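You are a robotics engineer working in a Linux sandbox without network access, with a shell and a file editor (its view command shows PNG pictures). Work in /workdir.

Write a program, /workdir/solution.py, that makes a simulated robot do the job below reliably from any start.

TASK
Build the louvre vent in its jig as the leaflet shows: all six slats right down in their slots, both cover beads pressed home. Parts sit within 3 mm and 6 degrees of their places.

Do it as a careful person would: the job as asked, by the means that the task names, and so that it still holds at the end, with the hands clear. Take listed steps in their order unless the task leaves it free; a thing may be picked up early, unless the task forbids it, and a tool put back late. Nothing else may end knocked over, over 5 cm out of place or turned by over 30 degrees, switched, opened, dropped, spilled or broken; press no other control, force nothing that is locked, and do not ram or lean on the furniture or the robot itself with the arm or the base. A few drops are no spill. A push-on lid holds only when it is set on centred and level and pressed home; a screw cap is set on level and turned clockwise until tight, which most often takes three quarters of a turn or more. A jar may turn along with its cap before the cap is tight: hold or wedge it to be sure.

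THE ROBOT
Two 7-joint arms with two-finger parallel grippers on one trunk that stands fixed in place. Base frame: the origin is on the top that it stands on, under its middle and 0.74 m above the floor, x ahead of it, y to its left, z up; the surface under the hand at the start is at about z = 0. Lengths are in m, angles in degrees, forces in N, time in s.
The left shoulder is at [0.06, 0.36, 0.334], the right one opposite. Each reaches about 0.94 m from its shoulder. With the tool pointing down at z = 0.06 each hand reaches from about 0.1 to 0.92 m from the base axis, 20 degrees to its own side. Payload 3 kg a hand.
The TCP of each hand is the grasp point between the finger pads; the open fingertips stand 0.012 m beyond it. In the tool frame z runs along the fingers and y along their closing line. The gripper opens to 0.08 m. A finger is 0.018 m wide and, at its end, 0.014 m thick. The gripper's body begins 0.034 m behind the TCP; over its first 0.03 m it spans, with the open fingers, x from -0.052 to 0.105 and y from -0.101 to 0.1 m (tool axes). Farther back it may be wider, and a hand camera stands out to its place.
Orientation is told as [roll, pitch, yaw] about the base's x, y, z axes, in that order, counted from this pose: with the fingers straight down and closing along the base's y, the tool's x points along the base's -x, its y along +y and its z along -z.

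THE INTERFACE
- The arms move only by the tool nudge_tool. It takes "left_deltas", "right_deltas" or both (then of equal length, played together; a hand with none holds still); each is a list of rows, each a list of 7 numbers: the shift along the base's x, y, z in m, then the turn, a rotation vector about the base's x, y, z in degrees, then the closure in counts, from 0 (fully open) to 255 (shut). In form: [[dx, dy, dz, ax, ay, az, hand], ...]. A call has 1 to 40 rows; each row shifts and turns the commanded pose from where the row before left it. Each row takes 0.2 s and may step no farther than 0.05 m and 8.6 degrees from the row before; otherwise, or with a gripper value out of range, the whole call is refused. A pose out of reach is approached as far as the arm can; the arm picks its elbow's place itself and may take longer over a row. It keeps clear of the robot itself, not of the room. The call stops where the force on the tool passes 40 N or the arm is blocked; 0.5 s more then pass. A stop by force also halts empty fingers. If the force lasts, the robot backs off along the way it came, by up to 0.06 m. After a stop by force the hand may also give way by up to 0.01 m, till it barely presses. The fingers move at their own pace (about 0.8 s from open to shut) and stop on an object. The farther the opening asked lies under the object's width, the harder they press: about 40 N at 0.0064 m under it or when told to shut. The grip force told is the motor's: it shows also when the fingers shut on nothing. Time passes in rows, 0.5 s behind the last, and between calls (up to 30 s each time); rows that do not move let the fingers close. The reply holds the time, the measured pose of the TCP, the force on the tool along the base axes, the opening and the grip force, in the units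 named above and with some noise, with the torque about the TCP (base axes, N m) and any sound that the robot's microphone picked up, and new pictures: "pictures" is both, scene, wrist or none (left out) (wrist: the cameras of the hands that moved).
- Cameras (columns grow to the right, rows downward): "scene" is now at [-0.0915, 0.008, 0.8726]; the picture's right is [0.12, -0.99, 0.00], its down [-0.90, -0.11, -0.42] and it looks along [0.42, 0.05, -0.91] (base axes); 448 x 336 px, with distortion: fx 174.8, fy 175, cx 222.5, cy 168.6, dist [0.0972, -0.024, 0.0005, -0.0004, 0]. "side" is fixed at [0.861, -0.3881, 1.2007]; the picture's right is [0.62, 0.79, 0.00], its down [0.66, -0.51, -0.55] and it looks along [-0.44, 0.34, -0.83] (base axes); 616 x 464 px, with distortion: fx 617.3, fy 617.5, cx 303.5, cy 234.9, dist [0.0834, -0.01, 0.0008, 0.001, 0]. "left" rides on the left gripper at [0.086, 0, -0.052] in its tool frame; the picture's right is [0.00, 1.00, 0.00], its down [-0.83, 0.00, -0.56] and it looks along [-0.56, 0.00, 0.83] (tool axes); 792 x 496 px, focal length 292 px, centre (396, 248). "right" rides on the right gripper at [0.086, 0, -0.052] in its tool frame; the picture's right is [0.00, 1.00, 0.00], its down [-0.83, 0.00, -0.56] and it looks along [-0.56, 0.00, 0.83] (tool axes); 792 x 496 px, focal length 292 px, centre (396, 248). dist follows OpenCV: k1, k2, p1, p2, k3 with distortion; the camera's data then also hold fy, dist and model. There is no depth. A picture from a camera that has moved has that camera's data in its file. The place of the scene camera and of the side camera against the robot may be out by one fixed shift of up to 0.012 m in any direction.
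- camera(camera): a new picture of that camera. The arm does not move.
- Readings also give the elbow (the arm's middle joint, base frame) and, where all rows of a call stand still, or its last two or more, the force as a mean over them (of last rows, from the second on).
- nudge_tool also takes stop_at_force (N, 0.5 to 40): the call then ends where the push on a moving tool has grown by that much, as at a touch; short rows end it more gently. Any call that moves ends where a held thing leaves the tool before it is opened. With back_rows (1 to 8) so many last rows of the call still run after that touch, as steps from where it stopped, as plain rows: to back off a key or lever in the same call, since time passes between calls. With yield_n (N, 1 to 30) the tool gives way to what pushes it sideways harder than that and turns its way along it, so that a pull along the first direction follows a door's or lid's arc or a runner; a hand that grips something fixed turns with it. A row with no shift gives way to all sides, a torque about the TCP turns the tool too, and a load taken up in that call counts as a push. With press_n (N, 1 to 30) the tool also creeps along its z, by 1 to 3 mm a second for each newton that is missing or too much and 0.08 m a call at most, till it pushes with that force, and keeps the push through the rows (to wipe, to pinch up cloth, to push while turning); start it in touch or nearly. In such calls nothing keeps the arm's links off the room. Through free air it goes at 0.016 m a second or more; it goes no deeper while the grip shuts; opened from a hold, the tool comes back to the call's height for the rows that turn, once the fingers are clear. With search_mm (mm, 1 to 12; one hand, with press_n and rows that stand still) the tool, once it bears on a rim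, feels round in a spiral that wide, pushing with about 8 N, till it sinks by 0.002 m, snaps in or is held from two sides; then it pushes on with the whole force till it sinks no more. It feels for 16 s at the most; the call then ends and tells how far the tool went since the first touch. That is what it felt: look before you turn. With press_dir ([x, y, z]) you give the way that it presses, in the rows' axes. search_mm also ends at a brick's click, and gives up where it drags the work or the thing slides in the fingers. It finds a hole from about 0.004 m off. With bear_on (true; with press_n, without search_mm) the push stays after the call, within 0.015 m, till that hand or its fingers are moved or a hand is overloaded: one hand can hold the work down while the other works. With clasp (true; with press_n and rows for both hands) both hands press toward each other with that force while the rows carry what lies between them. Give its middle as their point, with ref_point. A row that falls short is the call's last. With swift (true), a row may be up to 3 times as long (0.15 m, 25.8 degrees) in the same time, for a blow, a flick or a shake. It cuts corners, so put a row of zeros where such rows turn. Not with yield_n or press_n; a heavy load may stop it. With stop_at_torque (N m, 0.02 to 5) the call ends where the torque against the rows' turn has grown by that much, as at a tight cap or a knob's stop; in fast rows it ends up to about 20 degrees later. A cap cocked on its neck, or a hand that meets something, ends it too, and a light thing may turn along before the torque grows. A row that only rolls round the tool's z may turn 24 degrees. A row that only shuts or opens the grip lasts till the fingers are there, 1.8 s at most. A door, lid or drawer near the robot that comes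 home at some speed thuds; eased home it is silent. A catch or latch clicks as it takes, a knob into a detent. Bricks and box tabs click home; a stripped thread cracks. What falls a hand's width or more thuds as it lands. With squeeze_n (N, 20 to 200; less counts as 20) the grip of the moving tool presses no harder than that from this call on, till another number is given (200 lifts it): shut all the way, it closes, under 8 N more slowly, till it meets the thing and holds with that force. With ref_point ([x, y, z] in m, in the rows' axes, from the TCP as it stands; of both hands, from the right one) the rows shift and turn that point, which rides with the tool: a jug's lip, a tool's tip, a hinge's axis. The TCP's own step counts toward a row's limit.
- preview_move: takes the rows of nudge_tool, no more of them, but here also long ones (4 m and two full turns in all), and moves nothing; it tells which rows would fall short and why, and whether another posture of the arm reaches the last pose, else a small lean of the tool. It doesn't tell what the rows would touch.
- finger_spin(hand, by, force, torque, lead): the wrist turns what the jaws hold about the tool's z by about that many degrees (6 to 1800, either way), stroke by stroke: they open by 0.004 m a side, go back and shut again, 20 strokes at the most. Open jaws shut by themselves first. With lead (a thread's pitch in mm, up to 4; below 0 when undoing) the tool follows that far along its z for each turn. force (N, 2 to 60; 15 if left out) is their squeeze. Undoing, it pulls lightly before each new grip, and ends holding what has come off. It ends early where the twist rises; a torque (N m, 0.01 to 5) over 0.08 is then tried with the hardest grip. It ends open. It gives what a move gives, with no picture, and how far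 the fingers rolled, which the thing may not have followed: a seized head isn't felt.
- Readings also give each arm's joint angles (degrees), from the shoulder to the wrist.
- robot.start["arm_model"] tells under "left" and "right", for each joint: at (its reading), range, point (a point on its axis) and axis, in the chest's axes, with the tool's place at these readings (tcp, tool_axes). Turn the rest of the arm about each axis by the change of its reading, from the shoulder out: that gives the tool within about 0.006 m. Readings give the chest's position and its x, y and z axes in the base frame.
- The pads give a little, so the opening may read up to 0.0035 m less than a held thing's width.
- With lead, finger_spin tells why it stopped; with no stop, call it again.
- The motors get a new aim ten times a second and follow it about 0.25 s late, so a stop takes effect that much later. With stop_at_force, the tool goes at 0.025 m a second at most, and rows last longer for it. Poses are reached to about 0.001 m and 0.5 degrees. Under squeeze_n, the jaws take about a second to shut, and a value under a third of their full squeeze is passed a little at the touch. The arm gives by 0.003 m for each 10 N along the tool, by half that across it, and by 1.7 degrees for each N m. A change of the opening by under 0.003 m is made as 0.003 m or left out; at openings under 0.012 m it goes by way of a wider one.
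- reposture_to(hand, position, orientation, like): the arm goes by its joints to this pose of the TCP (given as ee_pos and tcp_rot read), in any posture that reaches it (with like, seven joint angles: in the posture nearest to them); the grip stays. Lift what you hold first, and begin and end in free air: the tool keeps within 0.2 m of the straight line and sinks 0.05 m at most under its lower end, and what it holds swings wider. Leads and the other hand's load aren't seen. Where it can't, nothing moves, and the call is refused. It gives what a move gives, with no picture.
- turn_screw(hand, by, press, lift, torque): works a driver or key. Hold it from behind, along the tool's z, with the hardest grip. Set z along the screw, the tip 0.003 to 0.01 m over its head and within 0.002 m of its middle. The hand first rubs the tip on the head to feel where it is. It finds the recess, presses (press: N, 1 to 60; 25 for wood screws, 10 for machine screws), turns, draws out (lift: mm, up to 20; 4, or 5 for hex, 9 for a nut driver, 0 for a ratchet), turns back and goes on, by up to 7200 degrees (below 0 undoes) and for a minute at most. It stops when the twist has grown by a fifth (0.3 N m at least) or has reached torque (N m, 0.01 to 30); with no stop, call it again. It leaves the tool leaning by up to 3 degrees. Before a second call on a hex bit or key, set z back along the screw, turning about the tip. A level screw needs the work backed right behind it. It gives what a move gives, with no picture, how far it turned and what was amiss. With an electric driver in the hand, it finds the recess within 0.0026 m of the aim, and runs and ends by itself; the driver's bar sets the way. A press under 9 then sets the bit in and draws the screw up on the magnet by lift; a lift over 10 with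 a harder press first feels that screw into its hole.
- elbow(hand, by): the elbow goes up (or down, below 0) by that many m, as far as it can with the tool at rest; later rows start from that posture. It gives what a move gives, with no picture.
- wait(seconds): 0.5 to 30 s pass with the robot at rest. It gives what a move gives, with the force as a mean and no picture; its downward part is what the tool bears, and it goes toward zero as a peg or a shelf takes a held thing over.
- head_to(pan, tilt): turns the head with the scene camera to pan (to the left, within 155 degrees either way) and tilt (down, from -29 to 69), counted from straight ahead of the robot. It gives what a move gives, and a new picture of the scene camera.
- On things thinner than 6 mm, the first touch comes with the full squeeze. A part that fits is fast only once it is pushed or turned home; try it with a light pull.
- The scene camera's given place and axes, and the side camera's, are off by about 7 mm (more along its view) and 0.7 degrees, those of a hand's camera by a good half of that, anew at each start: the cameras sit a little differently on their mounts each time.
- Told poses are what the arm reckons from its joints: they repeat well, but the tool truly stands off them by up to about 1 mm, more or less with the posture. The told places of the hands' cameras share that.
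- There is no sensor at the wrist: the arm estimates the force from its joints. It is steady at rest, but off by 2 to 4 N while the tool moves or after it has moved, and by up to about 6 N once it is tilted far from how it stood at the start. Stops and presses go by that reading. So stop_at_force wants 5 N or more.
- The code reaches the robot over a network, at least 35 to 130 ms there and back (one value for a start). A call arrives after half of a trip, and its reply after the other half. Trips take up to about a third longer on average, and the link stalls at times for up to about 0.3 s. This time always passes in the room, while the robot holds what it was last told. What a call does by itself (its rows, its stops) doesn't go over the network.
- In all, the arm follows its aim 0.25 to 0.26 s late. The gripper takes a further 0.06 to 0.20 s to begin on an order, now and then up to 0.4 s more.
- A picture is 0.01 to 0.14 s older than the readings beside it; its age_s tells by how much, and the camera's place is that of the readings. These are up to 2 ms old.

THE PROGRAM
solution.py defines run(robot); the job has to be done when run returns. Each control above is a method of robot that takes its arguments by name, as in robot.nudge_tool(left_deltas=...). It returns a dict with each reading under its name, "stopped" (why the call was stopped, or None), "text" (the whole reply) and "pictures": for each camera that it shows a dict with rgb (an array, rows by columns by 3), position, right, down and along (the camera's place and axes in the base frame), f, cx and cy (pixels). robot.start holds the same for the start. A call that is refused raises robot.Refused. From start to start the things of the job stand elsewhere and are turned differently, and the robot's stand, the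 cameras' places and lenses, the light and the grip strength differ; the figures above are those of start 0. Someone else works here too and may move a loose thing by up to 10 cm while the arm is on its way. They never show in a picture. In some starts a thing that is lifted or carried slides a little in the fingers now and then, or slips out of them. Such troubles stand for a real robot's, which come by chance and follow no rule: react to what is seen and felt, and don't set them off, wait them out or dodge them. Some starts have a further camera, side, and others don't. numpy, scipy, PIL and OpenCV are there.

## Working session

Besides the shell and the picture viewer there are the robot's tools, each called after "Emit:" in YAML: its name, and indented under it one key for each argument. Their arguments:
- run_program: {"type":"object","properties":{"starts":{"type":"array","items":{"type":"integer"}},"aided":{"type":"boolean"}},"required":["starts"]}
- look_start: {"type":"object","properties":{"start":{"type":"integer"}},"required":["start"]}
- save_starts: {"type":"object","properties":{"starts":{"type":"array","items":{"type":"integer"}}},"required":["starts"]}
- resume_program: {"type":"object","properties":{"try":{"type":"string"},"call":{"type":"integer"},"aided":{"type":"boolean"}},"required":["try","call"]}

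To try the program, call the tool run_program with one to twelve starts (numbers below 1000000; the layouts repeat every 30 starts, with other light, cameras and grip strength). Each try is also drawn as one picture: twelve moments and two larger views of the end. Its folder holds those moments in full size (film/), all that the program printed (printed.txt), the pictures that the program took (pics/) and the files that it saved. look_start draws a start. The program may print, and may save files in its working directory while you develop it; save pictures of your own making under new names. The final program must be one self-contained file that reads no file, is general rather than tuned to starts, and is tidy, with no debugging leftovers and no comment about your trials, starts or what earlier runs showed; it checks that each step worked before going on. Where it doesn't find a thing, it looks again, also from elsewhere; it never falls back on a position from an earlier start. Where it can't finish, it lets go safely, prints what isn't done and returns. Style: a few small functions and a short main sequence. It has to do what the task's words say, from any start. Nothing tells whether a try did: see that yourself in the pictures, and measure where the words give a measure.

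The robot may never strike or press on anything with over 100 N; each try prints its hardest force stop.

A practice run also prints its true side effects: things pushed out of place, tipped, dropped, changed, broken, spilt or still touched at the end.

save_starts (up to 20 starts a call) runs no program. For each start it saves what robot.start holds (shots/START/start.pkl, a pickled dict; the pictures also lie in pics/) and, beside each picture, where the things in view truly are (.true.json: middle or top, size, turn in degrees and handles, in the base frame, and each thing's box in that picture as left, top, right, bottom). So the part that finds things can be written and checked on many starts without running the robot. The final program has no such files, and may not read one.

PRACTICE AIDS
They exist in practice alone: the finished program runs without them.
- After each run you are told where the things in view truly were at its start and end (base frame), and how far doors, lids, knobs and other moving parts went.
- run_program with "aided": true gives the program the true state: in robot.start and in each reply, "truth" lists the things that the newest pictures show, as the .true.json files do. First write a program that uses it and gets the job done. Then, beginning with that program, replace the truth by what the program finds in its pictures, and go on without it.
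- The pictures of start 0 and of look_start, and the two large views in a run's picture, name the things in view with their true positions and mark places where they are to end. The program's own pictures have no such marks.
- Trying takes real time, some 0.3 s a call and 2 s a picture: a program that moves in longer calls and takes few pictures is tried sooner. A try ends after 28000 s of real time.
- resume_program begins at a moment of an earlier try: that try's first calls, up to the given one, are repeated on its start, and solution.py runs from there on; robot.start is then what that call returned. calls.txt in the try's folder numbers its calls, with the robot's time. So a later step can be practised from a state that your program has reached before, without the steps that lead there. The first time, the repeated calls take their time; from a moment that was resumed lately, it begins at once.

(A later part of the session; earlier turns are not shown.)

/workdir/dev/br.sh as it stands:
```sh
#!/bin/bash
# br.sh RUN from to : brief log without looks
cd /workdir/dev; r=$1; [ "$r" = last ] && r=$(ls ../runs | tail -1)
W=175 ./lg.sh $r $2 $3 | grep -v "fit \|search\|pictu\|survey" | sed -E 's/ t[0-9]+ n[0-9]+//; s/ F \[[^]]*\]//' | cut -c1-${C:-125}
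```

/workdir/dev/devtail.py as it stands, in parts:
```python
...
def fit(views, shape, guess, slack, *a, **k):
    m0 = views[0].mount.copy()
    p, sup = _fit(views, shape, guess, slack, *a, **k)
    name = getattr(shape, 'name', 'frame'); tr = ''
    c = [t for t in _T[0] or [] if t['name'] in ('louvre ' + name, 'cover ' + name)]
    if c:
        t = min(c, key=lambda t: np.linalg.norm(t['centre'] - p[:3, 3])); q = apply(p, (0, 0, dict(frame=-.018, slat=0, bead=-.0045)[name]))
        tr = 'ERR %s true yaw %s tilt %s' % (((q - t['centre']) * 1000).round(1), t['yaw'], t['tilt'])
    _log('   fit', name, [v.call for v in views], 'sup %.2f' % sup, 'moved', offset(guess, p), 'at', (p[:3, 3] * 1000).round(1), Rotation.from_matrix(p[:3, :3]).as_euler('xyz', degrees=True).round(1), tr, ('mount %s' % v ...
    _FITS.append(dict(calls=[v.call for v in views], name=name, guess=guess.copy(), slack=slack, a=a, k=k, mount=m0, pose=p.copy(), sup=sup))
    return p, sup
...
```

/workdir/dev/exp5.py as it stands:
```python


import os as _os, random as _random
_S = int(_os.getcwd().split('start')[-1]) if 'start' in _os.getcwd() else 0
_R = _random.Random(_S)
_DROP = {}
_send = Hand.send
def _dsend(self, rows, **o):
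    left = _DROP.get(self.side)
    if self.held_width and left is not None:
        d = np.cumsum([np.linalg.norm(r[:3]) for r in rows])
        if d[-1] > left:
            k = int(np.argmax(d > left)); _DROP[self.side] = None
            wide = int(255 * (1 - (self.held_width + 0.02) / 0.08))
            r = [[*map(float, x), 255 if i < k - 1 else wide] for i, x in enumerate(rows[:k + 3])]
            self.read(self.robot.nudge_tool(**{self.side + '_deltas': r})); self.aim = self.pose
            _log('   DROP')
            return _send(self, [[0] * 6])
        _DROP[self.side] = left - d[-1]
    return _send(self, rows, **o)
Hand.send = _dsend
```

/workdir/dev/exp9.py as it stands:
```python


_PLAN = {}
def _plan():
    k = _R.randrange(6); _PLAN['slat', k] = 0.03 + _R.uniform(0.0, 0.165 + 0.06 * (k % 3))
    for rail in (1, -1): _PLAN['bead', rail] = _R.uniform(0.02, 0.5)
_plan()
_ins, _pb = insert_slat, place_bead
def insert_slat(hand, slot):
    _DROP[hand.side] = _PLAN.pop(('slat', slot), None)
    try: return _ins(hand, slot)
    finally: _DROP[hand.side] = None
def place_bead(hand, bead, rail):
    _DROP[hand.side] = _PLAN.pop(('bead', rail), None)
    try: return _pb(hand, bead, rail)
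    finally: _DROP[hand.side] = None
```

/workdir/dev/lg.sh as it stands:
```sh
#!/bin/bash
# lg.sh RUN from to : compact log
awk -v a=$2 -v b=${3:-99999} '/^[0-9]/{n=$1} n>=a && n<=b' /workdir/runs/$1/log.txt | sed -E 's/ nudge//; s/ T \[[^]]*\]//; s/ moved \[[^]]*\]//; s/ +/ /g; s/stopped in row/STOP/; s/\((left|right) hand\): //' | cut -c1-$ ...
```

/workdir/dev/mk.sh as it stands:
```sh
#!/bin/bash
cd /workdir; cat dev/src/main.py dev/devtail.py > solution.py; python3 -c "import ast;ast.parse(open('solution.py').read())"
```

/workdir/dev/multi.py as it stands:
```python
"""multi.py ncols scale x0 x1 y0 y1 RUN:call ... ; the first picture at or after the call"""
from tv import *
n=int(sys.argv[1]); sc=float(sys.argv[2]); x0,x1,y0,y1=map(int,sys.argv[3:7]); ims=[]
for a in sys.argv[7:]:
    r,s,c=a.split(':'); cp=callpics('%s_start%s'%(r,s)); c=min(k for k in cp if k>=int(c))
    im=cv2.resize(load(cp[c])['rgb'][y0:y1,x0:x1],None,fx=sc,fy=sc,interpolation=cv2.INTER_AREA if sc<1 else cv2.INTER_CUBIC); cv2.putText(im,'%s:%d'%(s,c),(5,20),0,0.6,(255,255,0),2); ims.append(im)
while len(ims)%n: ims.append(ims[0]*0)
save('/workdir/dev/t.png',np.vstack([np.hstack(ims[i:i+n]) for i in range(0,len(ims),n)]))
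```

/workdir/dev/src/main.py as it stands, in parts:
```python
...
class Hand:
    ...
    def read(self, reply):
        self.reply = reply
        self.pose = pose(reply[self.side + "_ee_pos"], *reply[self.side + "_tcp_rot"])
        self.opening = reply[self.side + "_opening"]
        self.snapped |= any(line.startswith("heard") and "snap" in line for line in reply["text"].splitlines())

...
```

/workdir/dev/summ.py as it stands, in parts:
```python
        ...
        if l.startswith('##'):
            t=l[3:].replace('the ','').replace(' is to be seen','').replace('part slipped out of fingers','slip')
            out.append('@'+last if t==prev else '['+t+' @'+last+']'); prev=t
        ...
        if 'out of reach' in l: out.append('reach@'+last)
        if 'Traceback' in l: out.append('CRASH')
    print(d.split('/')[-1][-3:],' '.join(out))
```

```bash
cd /workdir/dev; cp src/main.py src/main_v4.py; ./mk.sh; cat exp5.py exp9.py >> ../solution.py; echo "TRIES = 4" >> ../solution.py
python3 - <<'E'
p='summ.py'; s=open(p).read()
s=s.replace(".replace('part slipped out of fingers','slip')",".replace('part has slipped','slip').replace('fingers did not close on part','nogrip').replace('fit_','')")
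s=s.replace("        if 'Traceback'","""        if 'LOOSE' in l: out.append('{'+re.sub(r'[^-0-9None]+',' ',l[14:]).strip()+'}')
        if 'Traceback'""")
open(p,'w').write(s)
E
```

```text
(no output)
```

Emit:
run_program:
  starts: [178,160,161,162,165,166]
  aided: true

```text
start 178: the program ran to its end; ended at 1413 s after 410 calls; force stops 0; side effects: none; picture: runs/041_start178/film.png
truly, at the start (base frame, m): louvre slat middle [0.31, 0.115, 0.043], turned -90.0 degrees; louvre slat middle [0.31, 0.165, 0.043], turned -90.0 degrees; louvre slat middle [0.31, 0.215, 0.043], turned -90.0 degrees; louvre slat middle [0.31, -0.275, 0.043], turned -90.0 degrees; louvre slat middle [0.31, -0.325, 0.043], turned -90.0 degrees; louvre slat middle [0.31, -0.375, 0.043], turned -90.0 degrees; cover bead middle [0.31, -0.45, 0.033], turned 0.0 degrees; cover bead middle [0.31, 0.29, 0.033], turned 0.0 degrees; louvre vent leaflet middle [0.571, -0.043, 0.133], turned -93.0 degrees; louvre frame middle [0.31, -0.08, 0.038], turned -90.0 degrees; louvre vent kit board middle [0.31, -0.08, 0.018], turned -90.0 degrees
truly, at the end (base frame, m): louvre slat middle [0.311, -0.063, 0.039], turned 90.0 degrees; louvre slat middle [0.311, -0.005, 0.039], turned -90.0 degrees; louvre slat middle [0.31, -0.034, 0.039], turned -90.0 degrees; louvre slat middle [0.311, -0.092, 0.039], turned -90.0 degrees; louvre slat middle [0.31, -0.121, 0.039], turned -90.0 degrees; louvre slat middle [0.31, -0.15, 0.039], turned -90.0 degrees; cover bead middle [0.236, -0.079, 0.057], turned 90.0 degrees; cover bead middle [0.384, -0.079, 0.057], turned -90.0 degrees; blue buffing cloth middle [0.301, 0.455, 0.018], its own corners [[0.192, 0.426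, 0.001], [0.3, 0.452, 0.001], [0.421, 0.522, 0.001], [0.324, 0.391, 0.001]], 26% lying open
c30 fit_slat: the part has slipped
c46 fit_slat: the part has slipped
c87 fit_slat: no upright slat is to be seen
c219 fit_bead: the part has slipped
c256 fit_bead: no bead is to be had
c318 fit_bead: the part has slipped
c381 fit_bead: the part has slipped

start 160: the program ran to its end; ended at 549 s after 211 calls; force stops 0; side effects: none; picture: runs/041_start160/film.png
truly, at the start (base frame, m): louvre slat middle [0.36, 0.215, 0.043], turned -90.0 degrees; louvre slat middle [0.36, 0.265, 0.043], turned -90.0 degrees; louvre slat middle [0.36, 0.315, 0.043], turned -90.0 degrees; louvre slat middle [0.36, -0.175, 0.043], turned -90.0 degrees; louvre slat middle [0.36, -0.225, 0.043], turned -90.0 degrees; louvre slat middle [0.36, -0.275, 0.043], turned -90.0 degrees; cover bead middle [0.36, -0.35, 0.033], turned 0.0 degrees; cover bead middle [0.36, 0.39, 0.033], turned 0.0 degrees; louvre vent leaflet middle [0.617, 0.058, 0.133], turned -93.0 degrees; louvre frame middle [0.36, 0.02, 0.038], turned -90.0 degrees; louvre vent kit board middle [0.36, 0.02, 0.018], turned -90.0 degrees
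truly, at the end (base frame, m): louvre slat middle [0.36, 0.094, 0.039], turned -90.0 degrees; louvre slat middle [0.361, 0.065, 0.039], turned -90.0 degrees; louvre slat middle [0.361, 0.036, 0.039], turned -90.0 degrees; louvre slat middle [0.36, 0.007, 0.039], turned -90.0 degrees; louvre slat middle [0.361, -0.022, 0.039], turned -90.0 degrees; louvre slat middle [0.361, -0.051, 0.039], turned -90.0 degrees; cover bead middle [0.287, 0.02, 0.057], turned 90.0 degrees; cover bead middle [0.435, 0.02, 0.057], turned -90.0 degrees; blue buffing cloth middle [0.351, 0.555, 0.018], its own corners [[0.242, 0.526, 0.001], [0.35, 0.552, 0.001], [0.471, 0.622, 0.001], [0.374, 0.491, 0.001]], 26% lying open
c28 fit_slat: the part has slipped
c147 fit_bead: the part has slipped
c190 fit_bead: the part has slipped

start 161: the program ran to its end; ended at 607 s after 226 calls; force stops 0; side effects: none; picture: runs/041_start161/film.png
truly, at the start (base frame, m): louvre slat middle [0.36, 0.265, 0.043], turned -90.0 degrees; louvre slat middle [0.36, 0.315, 0.043], turned -90.0 degrees; louvre slat middle [0.36, 0.365, 0.043], turned -90.0 degrees; louvre slat middle [0.36, -0.125, 0.043], turned -90.0 degrees; louvre slat middle [0.36, -0.175, 0.043], turned -90.0 degrees; louvre slat middle [0.36, -0.225, 0.043], turned -90.0 degrees; cover bead middle [0.36, -0.3, 0.033], turned 0.0 degrees; cover bead middle [0.36, 0.44, 0.033], turned 0.0 degrees; louvre vent leaflet middle [0.636, 0.035, 0.133], turned -94.0 degrees; louvre frame middle [0.36, 0.07, 0.038], turned -90.0 degrees; louvre vent kit board middle [0.36, 0.07, 0.018], turned -90.0 degrees
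truly, at the end (base frame, m): louvre slat middle [0.36, 0.145, 0.039], turned -90.0 degrees; louvre slat middle [0.36, 0.116, 0.039], turned -90.0 degrees; louvre slat middle [0.361, 0.087, 0.039], turned -90.0 degrees; louvre slat middle [0.36, 0.058, 0.039], turned -90.0 degrees; louvre slat middle [0.361, 0.029, 0.039], turned -90.0 degrees; louvre slat middle [0.36, 0.0, 0.039], turned -90.0 degrees; cover bead middle [0.36, -0.3, 0.033], turned 0.0 degrees; cover bead middle [0.369, 0.398, 0.037], turned 0.0 degrees; blue buffing cloth middle [0.351, 0.605, 0.018], its own corners [[0.242, 0.576, 0.001], [0.35, 0.602, 0.001], [0.471, 0.672, 0.001], [0.374, 0.541, 0.001]], 26% lying open
c94 fit_slat: the part has slipped
c148 fit_bead: the part has slipped
c170 fit_bead: the fingers did not close on the part
c193 fit_bead: the part has slipped
c215 fit_bead: the fingers did not close on the part
c226 Not done: the far bead, the near bead

start 162: the program ran to its end; ended at 828 s after 318 calls; force stops 1, the hardest at 74 N; side effects: none; picture: runs/041_start162/film.png
truly, at the start (base frame, m): louvre slat middle [0.36, 0.265, 0.043], turned -90.0 degrees; louvre slat middle [0.36, 0.315, 0.043], turned -90.0 degrees; louvre slat middle [0.36, 0.365, 0.043], turned -90.0 degrees; louvre slat middle [0.36, -0.125, 0.043], turned -90.0 degrees; louvre slat middle [0.36, -0.175, 0.043], turned -90.0 degrees; louvre slat middle [0.36, -0.225, 0.043], turned -90.0 degrees; cover bead middle [0.36, -0.3, 0.033], turned 0.0 degrees; cover bead middle [0.36, 0.44, 0.033], turned 0.0 degrees; louvre vent leaflet middle [0.632, 0.158, 0.133], turned -87.0 degrees; louvre frame middle [0.36, 0.07, 0.038], turned -90.0 degrees; louvre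 vent kit board middle [0.36, 0.07, 0.018], turned -90.0 degrees; blue buffing cloth middle [0.351, 0.605, 0.018], its own corners [[0.242, 0.576, 0.001], [0.35, 0.602, 0.001], [0.471, 0.672, 0.001], [0.374, 0.541, 0.001]], 26% lying open
truly, at the end (base frame, m): louvre slat middle [0.36, 0.086, 0.039], turned -90.0 degrees; louvre slat middle [0.36, 0.144, 0.039], turned -90.0 degrees; louvre slat middle [0.361, 0.115, 0.039], turned -90.0 degrees; louvre slat middle [0.36, 0.057, 0.039], turned -90.0 degrees; louvre slat middle [0.36, 0.028, 0.039], turned -90.0 degrees; louvre slat middle [0.36, -0.001, 0.039], turned -90.0 degrees; cover bead middle [0.286, 0.071, 0.057], turned 90.0 degrees; cover bead middle [0.434, 0.071, 0.057], turned -90.0 degrees; blue buffing cloth middle [0.351, 0.605, 0.018], its own corners [[0.242, 0.576, 0.001], [0.35, 0.602, 0.001], [0.471, 0.672, 0.001], [0.374, 0.541, 0.001]], 26% lying open; louvre vent leaflet middle [0.632, 0.158, 0.133], turned -87.0 degrees
c30 fit_slat: the part has slipped
c71 fit_slat: no upright slat is to be seen
c201 fit_bead: the part has slipped
c289 fit_bead: the part has slipped

start 165: the program ran to its end; ended at 509 s after 221 calls; force stops 0; side effects: none; picture: runs/041_start165/film.png
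truly, at the start (base frame, m): louvre slat middle [0.31, 0.215, 0.043], turned -90.0 degrees; louvre slat middle [0.31, 0.265, 0.043], turned -90.0 degrees; louvre slat middle [0.31, 0.315, 0.043], turned -90.0 degrees; louvre slat middle [0.31, -0.175, 0.043], turned -90.0 degrees; louvre slat middle [0.31, -0.225, 0.043], turned -90.0 degrees; louvre slat middle [0.31, -0.275, 0.043], turned -90.0 degrees; cover bead middle [0.31, -0.35, 0.033], turned 0.0 degrees; cover bead middle [0.31, 0.39, 0.033], turned 0.0 degrees; louvre vent leaflet middle [0.569, -0.016, 0.133], turned -87.0 degrees; louvre frame middle [0.31, 0.02, 0.038], turned -90.0 degrees
truly, at the end (base frame, m): louvre slat middle [0.309, 0.094, 0.039], turned -90.0 degrees; louvre slat middle [0.309, 0.065, 0.039], turned -90.0 degrees; louvre slat middle [0.309, 0.036, 0.039], turned -90.0 degrees; louvre slat middle [0.309, 0.007, 0.039], turned -90.0 degrees; louvre slat middle [0.309, -0.022, 0.039], turned -90.0 degrees; louvre slat middle [0.309, -0.051, 0.039], turned -90.0 degrees; cover bead middle [0.235, 0.02, 0.057], turned 90.0 degrees; cover bead middle [0.383, 0.02, 0.057], turned -90.0 degrees; blue buffing cloth middle [0.301, 0.555, 0.018], its own corners [[0.192, 0.526, 0.001], [0.3, 0.552, 0.001], [0.421, 0.622, 0.001], [0.324, 0.491, 0.001]], 26% lying open
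c29 fit_slat: the part has slipped
c147 fit_bead: the part has slipped
c191 fit_bead: the part has slipped

start 166: the program ran to its end; ended at 774 s after 305 calls; force stops 0; side effects: none; picture: runs/041_start166/film.png
truly, at the start (base frame, m): louvre slat middle [0.31, 0.215, 0.043], turned -90.0 degrees; louvre slat middle [0.31, 0.265, 0.043], turned -90.0 degrees; louvre slat middle [0.31, 0.315, 0.043], turned -90.0 degrees; louvre slat middle [0.31, -0.175, 0.043], turned -90.0 degrees; louvre slat middle [0.31, -0.225, 0.043], turned -90.0 degrees; louvre slat middle [0.31, -0.275, 0.043], turned -90.0 degrees; cover bead middle [0.31, -0.35, 0.033], turned 0.0 degrees; cover bead middle [0.31, 0.39, 0.033], turned 0.0 degrees; louvre vent leaflet middle [0.567, 0.05, 0.133], turned -93.0 degrees; louvre frame middle [0.31, 0.02, 0.038], turned -90.0 degrees; louvre vent kit board middle [0.31, 0.02, 0.018], turned -90.0 degrees
truly, at the end (base frame, m): louvre slat middle [0.31, 0.094, 0.039], turned -90.0 degrees; louvre slat middle [0.31, 0.036, 0.039], turned -90.0 degrees; louvre slat middle [0.31, 0.065, 0.039], turned -90.0 degrees; louvre slat middle [0.31, 0.007, 0.039], turned -90.0 degrees; louvre slat middle [0.31, -0.022, 0.039], turned -90.0 degrees; louvre slat middle [0.311, -0.051, 0.039], turned -90.0 degrees; cover bead middle [0.236, 0.02, 0.057], turned 90.0 degrees; cover bead middle [0.384, 0.021, 0.057], turned -90.0 degrees; blue buffing cloth middle [0.301, 0.555, 0.018], its own corners [[0.192, 0.526, 0.001], [0.3, 0.552, 0.001], [0.421, 0.622, 0.001], [0.324, 0.491, 0.001]], 26% lying open
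c45 fit_slat: the part has slipped
c71 fit_slat: no upright slat is to be seen
c112 recover_slat: the part has slipped
c118 fit_slat: no upright slat is to be seen
c236 fit_bead: the part has slipped
c276 fit_bead: the part has slipped
```

```bash
cd /workdir/dev; python3 summ.py 041
```

```text
160 [slat: slip @28] {None} p-0.3 p-0.2 p-0.2 p-0.3 p-0.2 p0.1 {1 369 -20 3 0 0} DROP [bead: slip @147] {-0 222 -17 -3 -0 -1} snap {-2 -370 -19 3 0 0} DROP @190 {-73 0 5 -1 0 90} snap
161 p-0.2 p-0.3 p-0.2 p0.1 DROP [slat: slip @94] {None} p0.1 p0.4 {-1 369 -20 2 0 -0} DROP [bead: slip @148] {-1 326 -24 143 0 2} [bead: nogrip @170] {-0 325 -24 143 0 1} [bead: slip @193] {8 326 -24 144 0 0} [bead: nogrip @215] [Not done: far bead, near bead @226]
162 DROP [slat: slip @30] {None} p-0.1 p0.0 [slat: no upright slat @71] {3 146 -23 53 -0 -0} drag LIMIT@89 {63 158 -34 88 -0 -1} repos p-0.3 p-0.1 p-0.1 p0.1 {1 369 -19 -1 -0 -0} DROP [bead: slip @201] {8 160 -31 -179 0 -1} repos reach@234 repos {15 223 -7 91 -0 -0} {16 230 -16 -1 -0 -5} snap {-1 -371 -20 1 -0 -0} DROP @289 {1 -205 -17 1 0 1} SEARCH snap
165 DROP [slat: slip @29] {None} p-0.3 p-0.3 p0.1 p-0.1 p-0.1 p0.2 {0 369 -19 5 0 -0} DROP [bead: slip @147] {19 89 4 2 0 -23} snap {-0 -371 -19 1 -0 -0} DROP @191 {-1 -232 -17 -0 -0 -0} SEARCH snap
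166 p-0.2 DROP [slat: slip @45] {None} p-0.1 [slat: no upright slat @71] {5 146 -24 56 0 -0} drag {26 157 -32 87 0 -8} drag {65 155 -32 86 -0 -6} [recover_slat: slip @112] [slat: no upright slat @118] {67 154 -33 -88 -0 -6} repos p-0.0 p-0.0 p-0.1 p-0.2 repos {-1 369 -20 1 -0 -0} DROP [bead: slip @236] {-1 254 -16 4 -0 -0} snap {-1 -371 -20 -1 0 -0} DROP @276 {-1 -371 -20 -2 0 -0} SEARCH snap
178 DROP [slat: slip @30] repos {None} @46 {None} p-0.3 p-0.2 [slat: no upright slat @87] {3 156 -34 -90 0 -1} drag {59 156 -34 -89 -0 -0} repos repos p-0.3 p-0.2 p-0.3 p-0.3 repos {-0 369 -19 6 -0 -0} DROP [bead: slip @219] {None} [bead: no bead is to be had @256] {64 12 9 -1 -3 -84} {14 225 -17 -1 0 -0} snap repos {-1 -370 -20 0 -0 0} DROP [bead: slip @318] {8 -155 -33 -178 -0 -3} reach@353 repos {15 -225 -7 -88 -0 0} {16 -230 -18 1 -0 6} @381 {16 -229 -17 0 -0 6} SEARCH snap
```

```bash
cd /workdir/dev; ./br.sh 041_start161 160 216 | cut -c1-110; echo; W=220 ./lg.sh 041_start162 84 91 | grep -v "fit \|search"; echo; for s in 160 162 165 166 178; do echo == $s; ./lg.sh 041_start$s 130 | grep "fit frame\|searc.*STOP" | tail -7 | sed -E 's/ true yaw//; s/tilt.*//; s/ at \[[^]]*\]//; s/.*since the first touch/   search/' | cut -c1-100; done; python3 multi.py 2 1 100 700 0 400 041:161:163 041:161:164 041:162:84 041:178:229
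```

```text
160 l g95 stop_ [466.1 399.4 34.2] [0.0, 9.9, 1.6] op50.5 [-13 20 7 146 -8 24 2] 
161 l g255 [465.9 399.5 33.7] [0.0, 10.0, 1.7] op29.8 [-13 20 7 146 -8 24 2] 
162 l g255 [465.9 399.5 33.7] [0.0, 10.0, 1.6] op29.8 [-13 20 7 146 -8 24 2] 
163 l g255 [465.3 399. 98.7] [-0.2, 10.1, 1.6] op29.8 [-15 8 9 148 -3 34 -1] 
164 l g255 [478.8 1.5 171.4] [-45.2, 6.9, -7.0] op29.8 [ -2 17 35 131 64 38 -26] 
165 r g255 [ 379.4 -112. 282.2] [45.0, 0.2, 0.0] op0.0 [ 31 -27 -3 160 64 43 -20] 
166 r g156 [379.6 -41.4 211.4] [45.1, 0.2, 0.0] op31.0 [ 39 -9 1 153 86 33 -35] 
167 r g156 stop_ [378.9 -5.8 176.3] [45.1, 0.2, 0.0] op31.0 [ 41 0 4 148 96 31 -42] 
168 r g255 [378.6 -5.4 176.7] [43.8, -0.2, 0.4] op19.2 [ 41 0 4 148 94 30 -41] 
169 r g145 [379.6 -6.2 176.3] [44.9, -0.3, -0.1] op34.1 [ 41 1 4 148 96 30 -43] 
170 r g145 [378.6 -41.6 211.4] [44.9, -0.3, -0.1] op34.1 [ 38 -9 2 154 86 33 -36] 
## fit_bead: the fingers did not close on the part
171 r g145 [378.5 -41.7 231.1] [44.9, -0.3, -0.1] op34.1 [ 38 -12 2 154 82 33 -30] 
172 r g145 [378.7 -41.7 270. ] [44.8, -0.3, -0.1] op34.1 [ 37 -18 2 154 74 35 -21] 
173 r g145 [ 419.8 -440.5 340.4] [0.3, 17.0, 0.0] op34.1 [ 2 -22 -11 137 -6 81 -7] 
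174 l g255 [478.7 1.6 190.9] [-45.4, 7.1, -7.1] op29.5 [ -2 14 35 132 63 40 -24] 
175 l g255 [465.7 400.6 99. ] [-0.3, 10.2, 1.4] op29.5 [-14 8 8 148 -3 34 -2] 
176 l g255 [466.5 399.2 53.6] [-0.1, 9.8, 1.4] op29.5 [-16 16 9 147 -7 27 1] 
177 l g255 stop_ [466. 399.6 33.8] [0.1, 10.0, 1.6] op29.5 [-15 20 8 146 -9 24 3] STOP 11 TOUCH
178 l g113 [466. 399.7 33.7] [0.1, 10.0, 1.6] op44.6 [-15 20 8 146 -9 24 3] 
179 l g113 [466.4 399.5 99. ] [0.1, 9.9, 1.6] op44.6 [-16 8 10 148 -4 34 -1] 
180 l g113 [466. 399.4 270. ] [0.1, 10.0, 1.6] op44.6 [-15 -14 10 142 2 62 -5] 
181 l g113 [420.1 439.8 339.9] [-0.1, 16.6, 0.1] op44.6 [-17 -22 6 138 -1 80 -12] 
 LOOSE bead (array([ -0., 325., -24.]), array([143., 0., 1.]))
189 l g95 [465.6 398.6 74.1] [0.1, 10.1, 1.5] op50.5 [-14 12 8 148 -5 30 0] 
190 l g95 stop_ [466.2 398.6 34.1] [0.1, 10.1, 1.5] op50.5 [-15 20 8 146 -9 25 3] 
191 l g255 [466.2 398.5 34.1] [0.1, 10.1, 1.5] op29.8 [-15 20 8 146 -9 25 3] 
192 l g255 [466.3 398.5 34.1] [0.1, 10.0, 1.5] op29.8 [-15 20 8 146 -9 25 3] 
193 l g255 [465.9 398.3 99.3] [0.1, 10.0, 1.5] op0.0 [-17 8 11 148 -4 34 -1] STOP 7 the held thing left the to
## fit_bead: the part has slipped
194 l g255 [465.7 398.5 126. ] [0.1, 10.1, 1.5] op0.0 [-17 4 11 148 -2 38 -2] 
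195 l g255 [465.3 397.8 270.2] [0.1, 10.0, 1.4] op0.0 [-16 -14 10 142 2 62 -6] 
196 l g255 [420.2 440.4 339.8] [0.1, 16.6, 0.1] op0.0 [-18 -22 6 138 -1 80 -12] 
 LOOSE bead (array([ 8., 326., -24.]), array([144., 0., 0.]))
204 l g95 [474.4 396.8 73.4] [0.0, 10.1, 0.3] op49.9 [-15 13 9 146 -6 31 0] 
205 l g95 stop_ [474.6 396. 33.6] [0.0, 10.1, 0.3] op49.9 [-16 20 9 145 -10 26 3] 
206 l g255 [474.6 395.9 33.5] [0.0, 10.1, 0.3] op29.8 [-16 20 9 145 -10 26 3] 
207 l g255 [474.6 395.9 33.5] [0.0, 10.0, 0.3] op29.8 [-16 20 9 145 -10 25 3] 
208 l g255 [474.1 396.2 99.1] [0.0, 10.0, 0.3] op29.8 [-17 9 12 146 -5 35 -1] 
209 l g255 [478.9 1.5 171.9] [-45.3, 6.9, -7.1] op29.8 [ -8 18 41 132 61 36 -25] 
210 r g145 [ 379.2 -112.3 282.1] [44.8, 0.1, 0.0] op34.1 [ 32 -27 -5 160 63 42 -19] 
211 r g156 [379.3 -41.6 211.7] [44.9, 0.0, 0.0] op31.3 [ 41 -9 -1 153 86 33 -35] 
212 r g156 stop_ [379. -6.3 176.3] [45.2, -0.1, 0.1] op31.3 [ 43 1 2 148 96 31 -43] 
213 r g255 [378.6 -6. 176.8] [44.0, -0.5, 0.5] op18.3 [ 43 0 2 148 95 30 -42] 
214 r g148 [378.7 -6.3 176.4] [45.2, 0.0, 0.0] op33.2 [ 43 0 2 148 96 31 -43] 
215 r g148 [379.8 -41.5 211.4] [45.2, 0.0, 0.0] op33.2 [ 40 -9 0 153 86 33 -36] 
## fit_bead: the fingers did not close on the part
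216 r g148 [379.2 -41.4 231.5] [45.2, 0.0, 0.0] op33.2 [ 40 -12 0 154 82 33 -30] 

84 l t225 n6 g255 pictu [425.1 137. 132. ] [0.1, 21.1, 0.0] F [0.7, 0.4, -1.0] op0.0 [ 11 10 17 138 9 52 22] 
85 l t226 n5 g255 pictu [425.1 217.3 132.2] [0.0, 21.1, 0.0] F [0.4, -0.1, -1.7] op0.0 [ 6 5 13 144 7 52 14] 
 survey [83, 84, 85] [[363.0, 217.0, 32.0]]
 LOOSE slat (array([ 3., 146., -23.]), array([53., -0., -0.]))
86 l t233 n1 g255 [425.1 217.2 132.2] [0.0, 21.1, 0.0] F [0.3, -0.1, -1.6] op0.0 [ 6 5 13 144 7 52 14] 
87 l t234 n2 g255 [398.5 217.3 89.1] [0.0, 9.9, 0.1] F [0.9, -0.3, -0.4] op0.0 [ 8 5 14 156 5 29 17] 
88 l t239 n28 g255 stop_ [398.8 217.4 49.4] [-0.1, 9.7, 0.1] F [1.0, -0.1, -0.2] op0.0 [ 9 13 12 155 2 22 19] STOP 23 TOUCH
89 l t240 n19 g255 press,press [403.1 216.6 49.3] [-0.3, 9.8, -0.1] F [-0.5, -0.3, -0.7] op0.3 [ 8 13 12 154 2 22 18] STOP 3 the force on the tool passed its limit at 74 N (the readings are from after the 
90 l t242 n7 g255 [402.5 216.6 109.6] [-0.3, 9.8, -0.1] F [0.7, -0.4, -0.4] op0.0 [ 8 1 14 156 7 32 16] 
91 l t244 n6 g255 pictu [474.3 297.7 218. ] [0.1, 20.7, -0.1] F [1.3, 0.3, -2.0] op0.0 [ 1 -1 7 135 3 66 6] 

== 160
 fit frame [131] sup 0.97 [-0. 0.1 0.3] ERR [-1.7 1.1 -0.4] -90.0 
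 fit frame [135] sup 0.98 [ 0.1 -0. 0.2] ERR [0.2 1. 0.8] -90.0 
 fit frame [151] sup 0.98 [ 0.1 -0. 0.2] ERR [0.3 0.9 0.9] -90.0 
 fit frame [163] sup 0.57 [ 0.1 -0. 0.3] ERR [0.3 0.5 0.7] -90.0 
 fit frame [176] sup 0.58 [-0. 0.1 0.3] ERR [-1.1 1.1 -0.2] -90.0 
 fit frame [188] sup 0.29 [-0. 0.1 0.4] ERR [ 0.1 1.5 -0. ] -90.0 
 fit frame [194] sup 0.27 [-0. 0.1 0.3] ERR [2.3 1.5 0.3] -90.0 
== 162
 fit frame [188] sup 0.98 [0. 0. 0.1] ERR [-0.5 0.5 0.6] -90.0 
 fit frame [205] sup 0.99 [0. 0. 0.1] ERR [-0.5 0.5 0.6] -90.0 
 fit frame [264] sup 0.55 [ 0. 0. -0.] ERR [-0.7 0.2 0.3] -90.0 
 fit frame [277] sup 0.55 [-0. 0. 0.] ERR [-0.1 -1.3 -0.2] -90.0 
 fit frame [293] sup 0.58 [-0. 0. -0.] ERR [ 0.1 -1.1 0. ] -90.0 
 fit frame [305] sup 0.36 [-0. 0. 0.1] ERR [ 1.7 -1.5 -0.6] -90.0 
308 r t809 n5 g255 press,press,searc [286.4 71.2 71.8] [0.0, 20.8, 90.1] F [1.2, 0.7, 1.0] op29.1 [ 
== 165
 fit frame [130] sup 0.95 [-0.1 -0. -0. ] ERR [-0.6 -0.1 -0.3] -90.0 
 fit frame [134] sup 0.99 [-0. -0. 0.] ERR [ 0.7 -1. 0.1] -90.0 
 fit frame [151] sup 0.81 [-0. -0. -0.] ERR [ 0.6 -0.9 0.2] -90.0 
 fit frame [166] sup 0.61 [-0. -0. 0.] ERR [ 0.3 -0.9 0.1] -90.0 
 fit frame [179] sup 0.51 [-0.1 -0. 0. ] ERR [-0.5 -0.2 -0.1] -90.0 
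 fit frame [195] sup 0.53 [-0.1 -0. -0. ] ERR [-0.4 -0.5 -0.3] -90.0 
 fit frame [207] sup 0.25 [-0.1 -0. -0. ] ERR [ 1. -0.5 -0.2] -90.0 
== 166
 fit frame [224] sup 0.99 [ 0. -0. -0.1] ERR [ 1.1 -0.5 0.3] -90.0 
 fit frame [240] sup 0.99 [ 0.1 -0. -0.1] ERR [ 1.1 -0.7 0.4] -90.0 
 fit frame [252] sup 0.62 [ 0. -0. -0.1] ERR [ 0.6 -0.7 0.2] -90.0 
 fit frame [265] sup 0.59 [-0.1 0. 0. ] ERR [-0.7 -0.4 -0.4] -90.0 
 fit frame [280] sup 0.57 [-0.1 0. 0. ] ERR [-0.6 -0.3 -0.4] -90.0 
 fit frame [292] sup 0.24 [-0.1 0. 0.1] ERR [ 1.2 -0. -0.3] -90.0 
295 r t755 n5 g255 press,press,searc [236. 19.7 72.3] [0.0, 20.3, 90.5] F [1.5, 0.6, 4.8] op29.2 [ 4
== 178
 fit frame [260] sup 0.60 [ 0. -0. -0.] ERR [-0.2 -1.1 0.7] -90.0 
 fit frame [291] sup 0.59 [ 0. -0. -0.] ERR [-0.6 -0.9 0.4] -90.0 
 fit frame [305] sup 0.55 [ 0. -0. 0.] ERR [0.2 0.2 0.9] -90.0 
 fit frame [322] sup 0.60 [ 0. -0. 0.1] ERR [-0.5 -0.1 1.1] -90.0 
 fit frame [385] sup 0.60 [ 0. -0. 0.1] ERR [-0.2 0.1 1.1] -90.0 
 fit frame [397] sup 0.22 [ 0. -0. 0.3] ERR [ 0.4 -0.1 1. ] -90.0 
400 r t1395 n5 g255 press,press,searc [236.1 -80. 71.9] [-0.2, 20.3, 90.0] F [1.2, 4.5, 1.5] op29.2 
```

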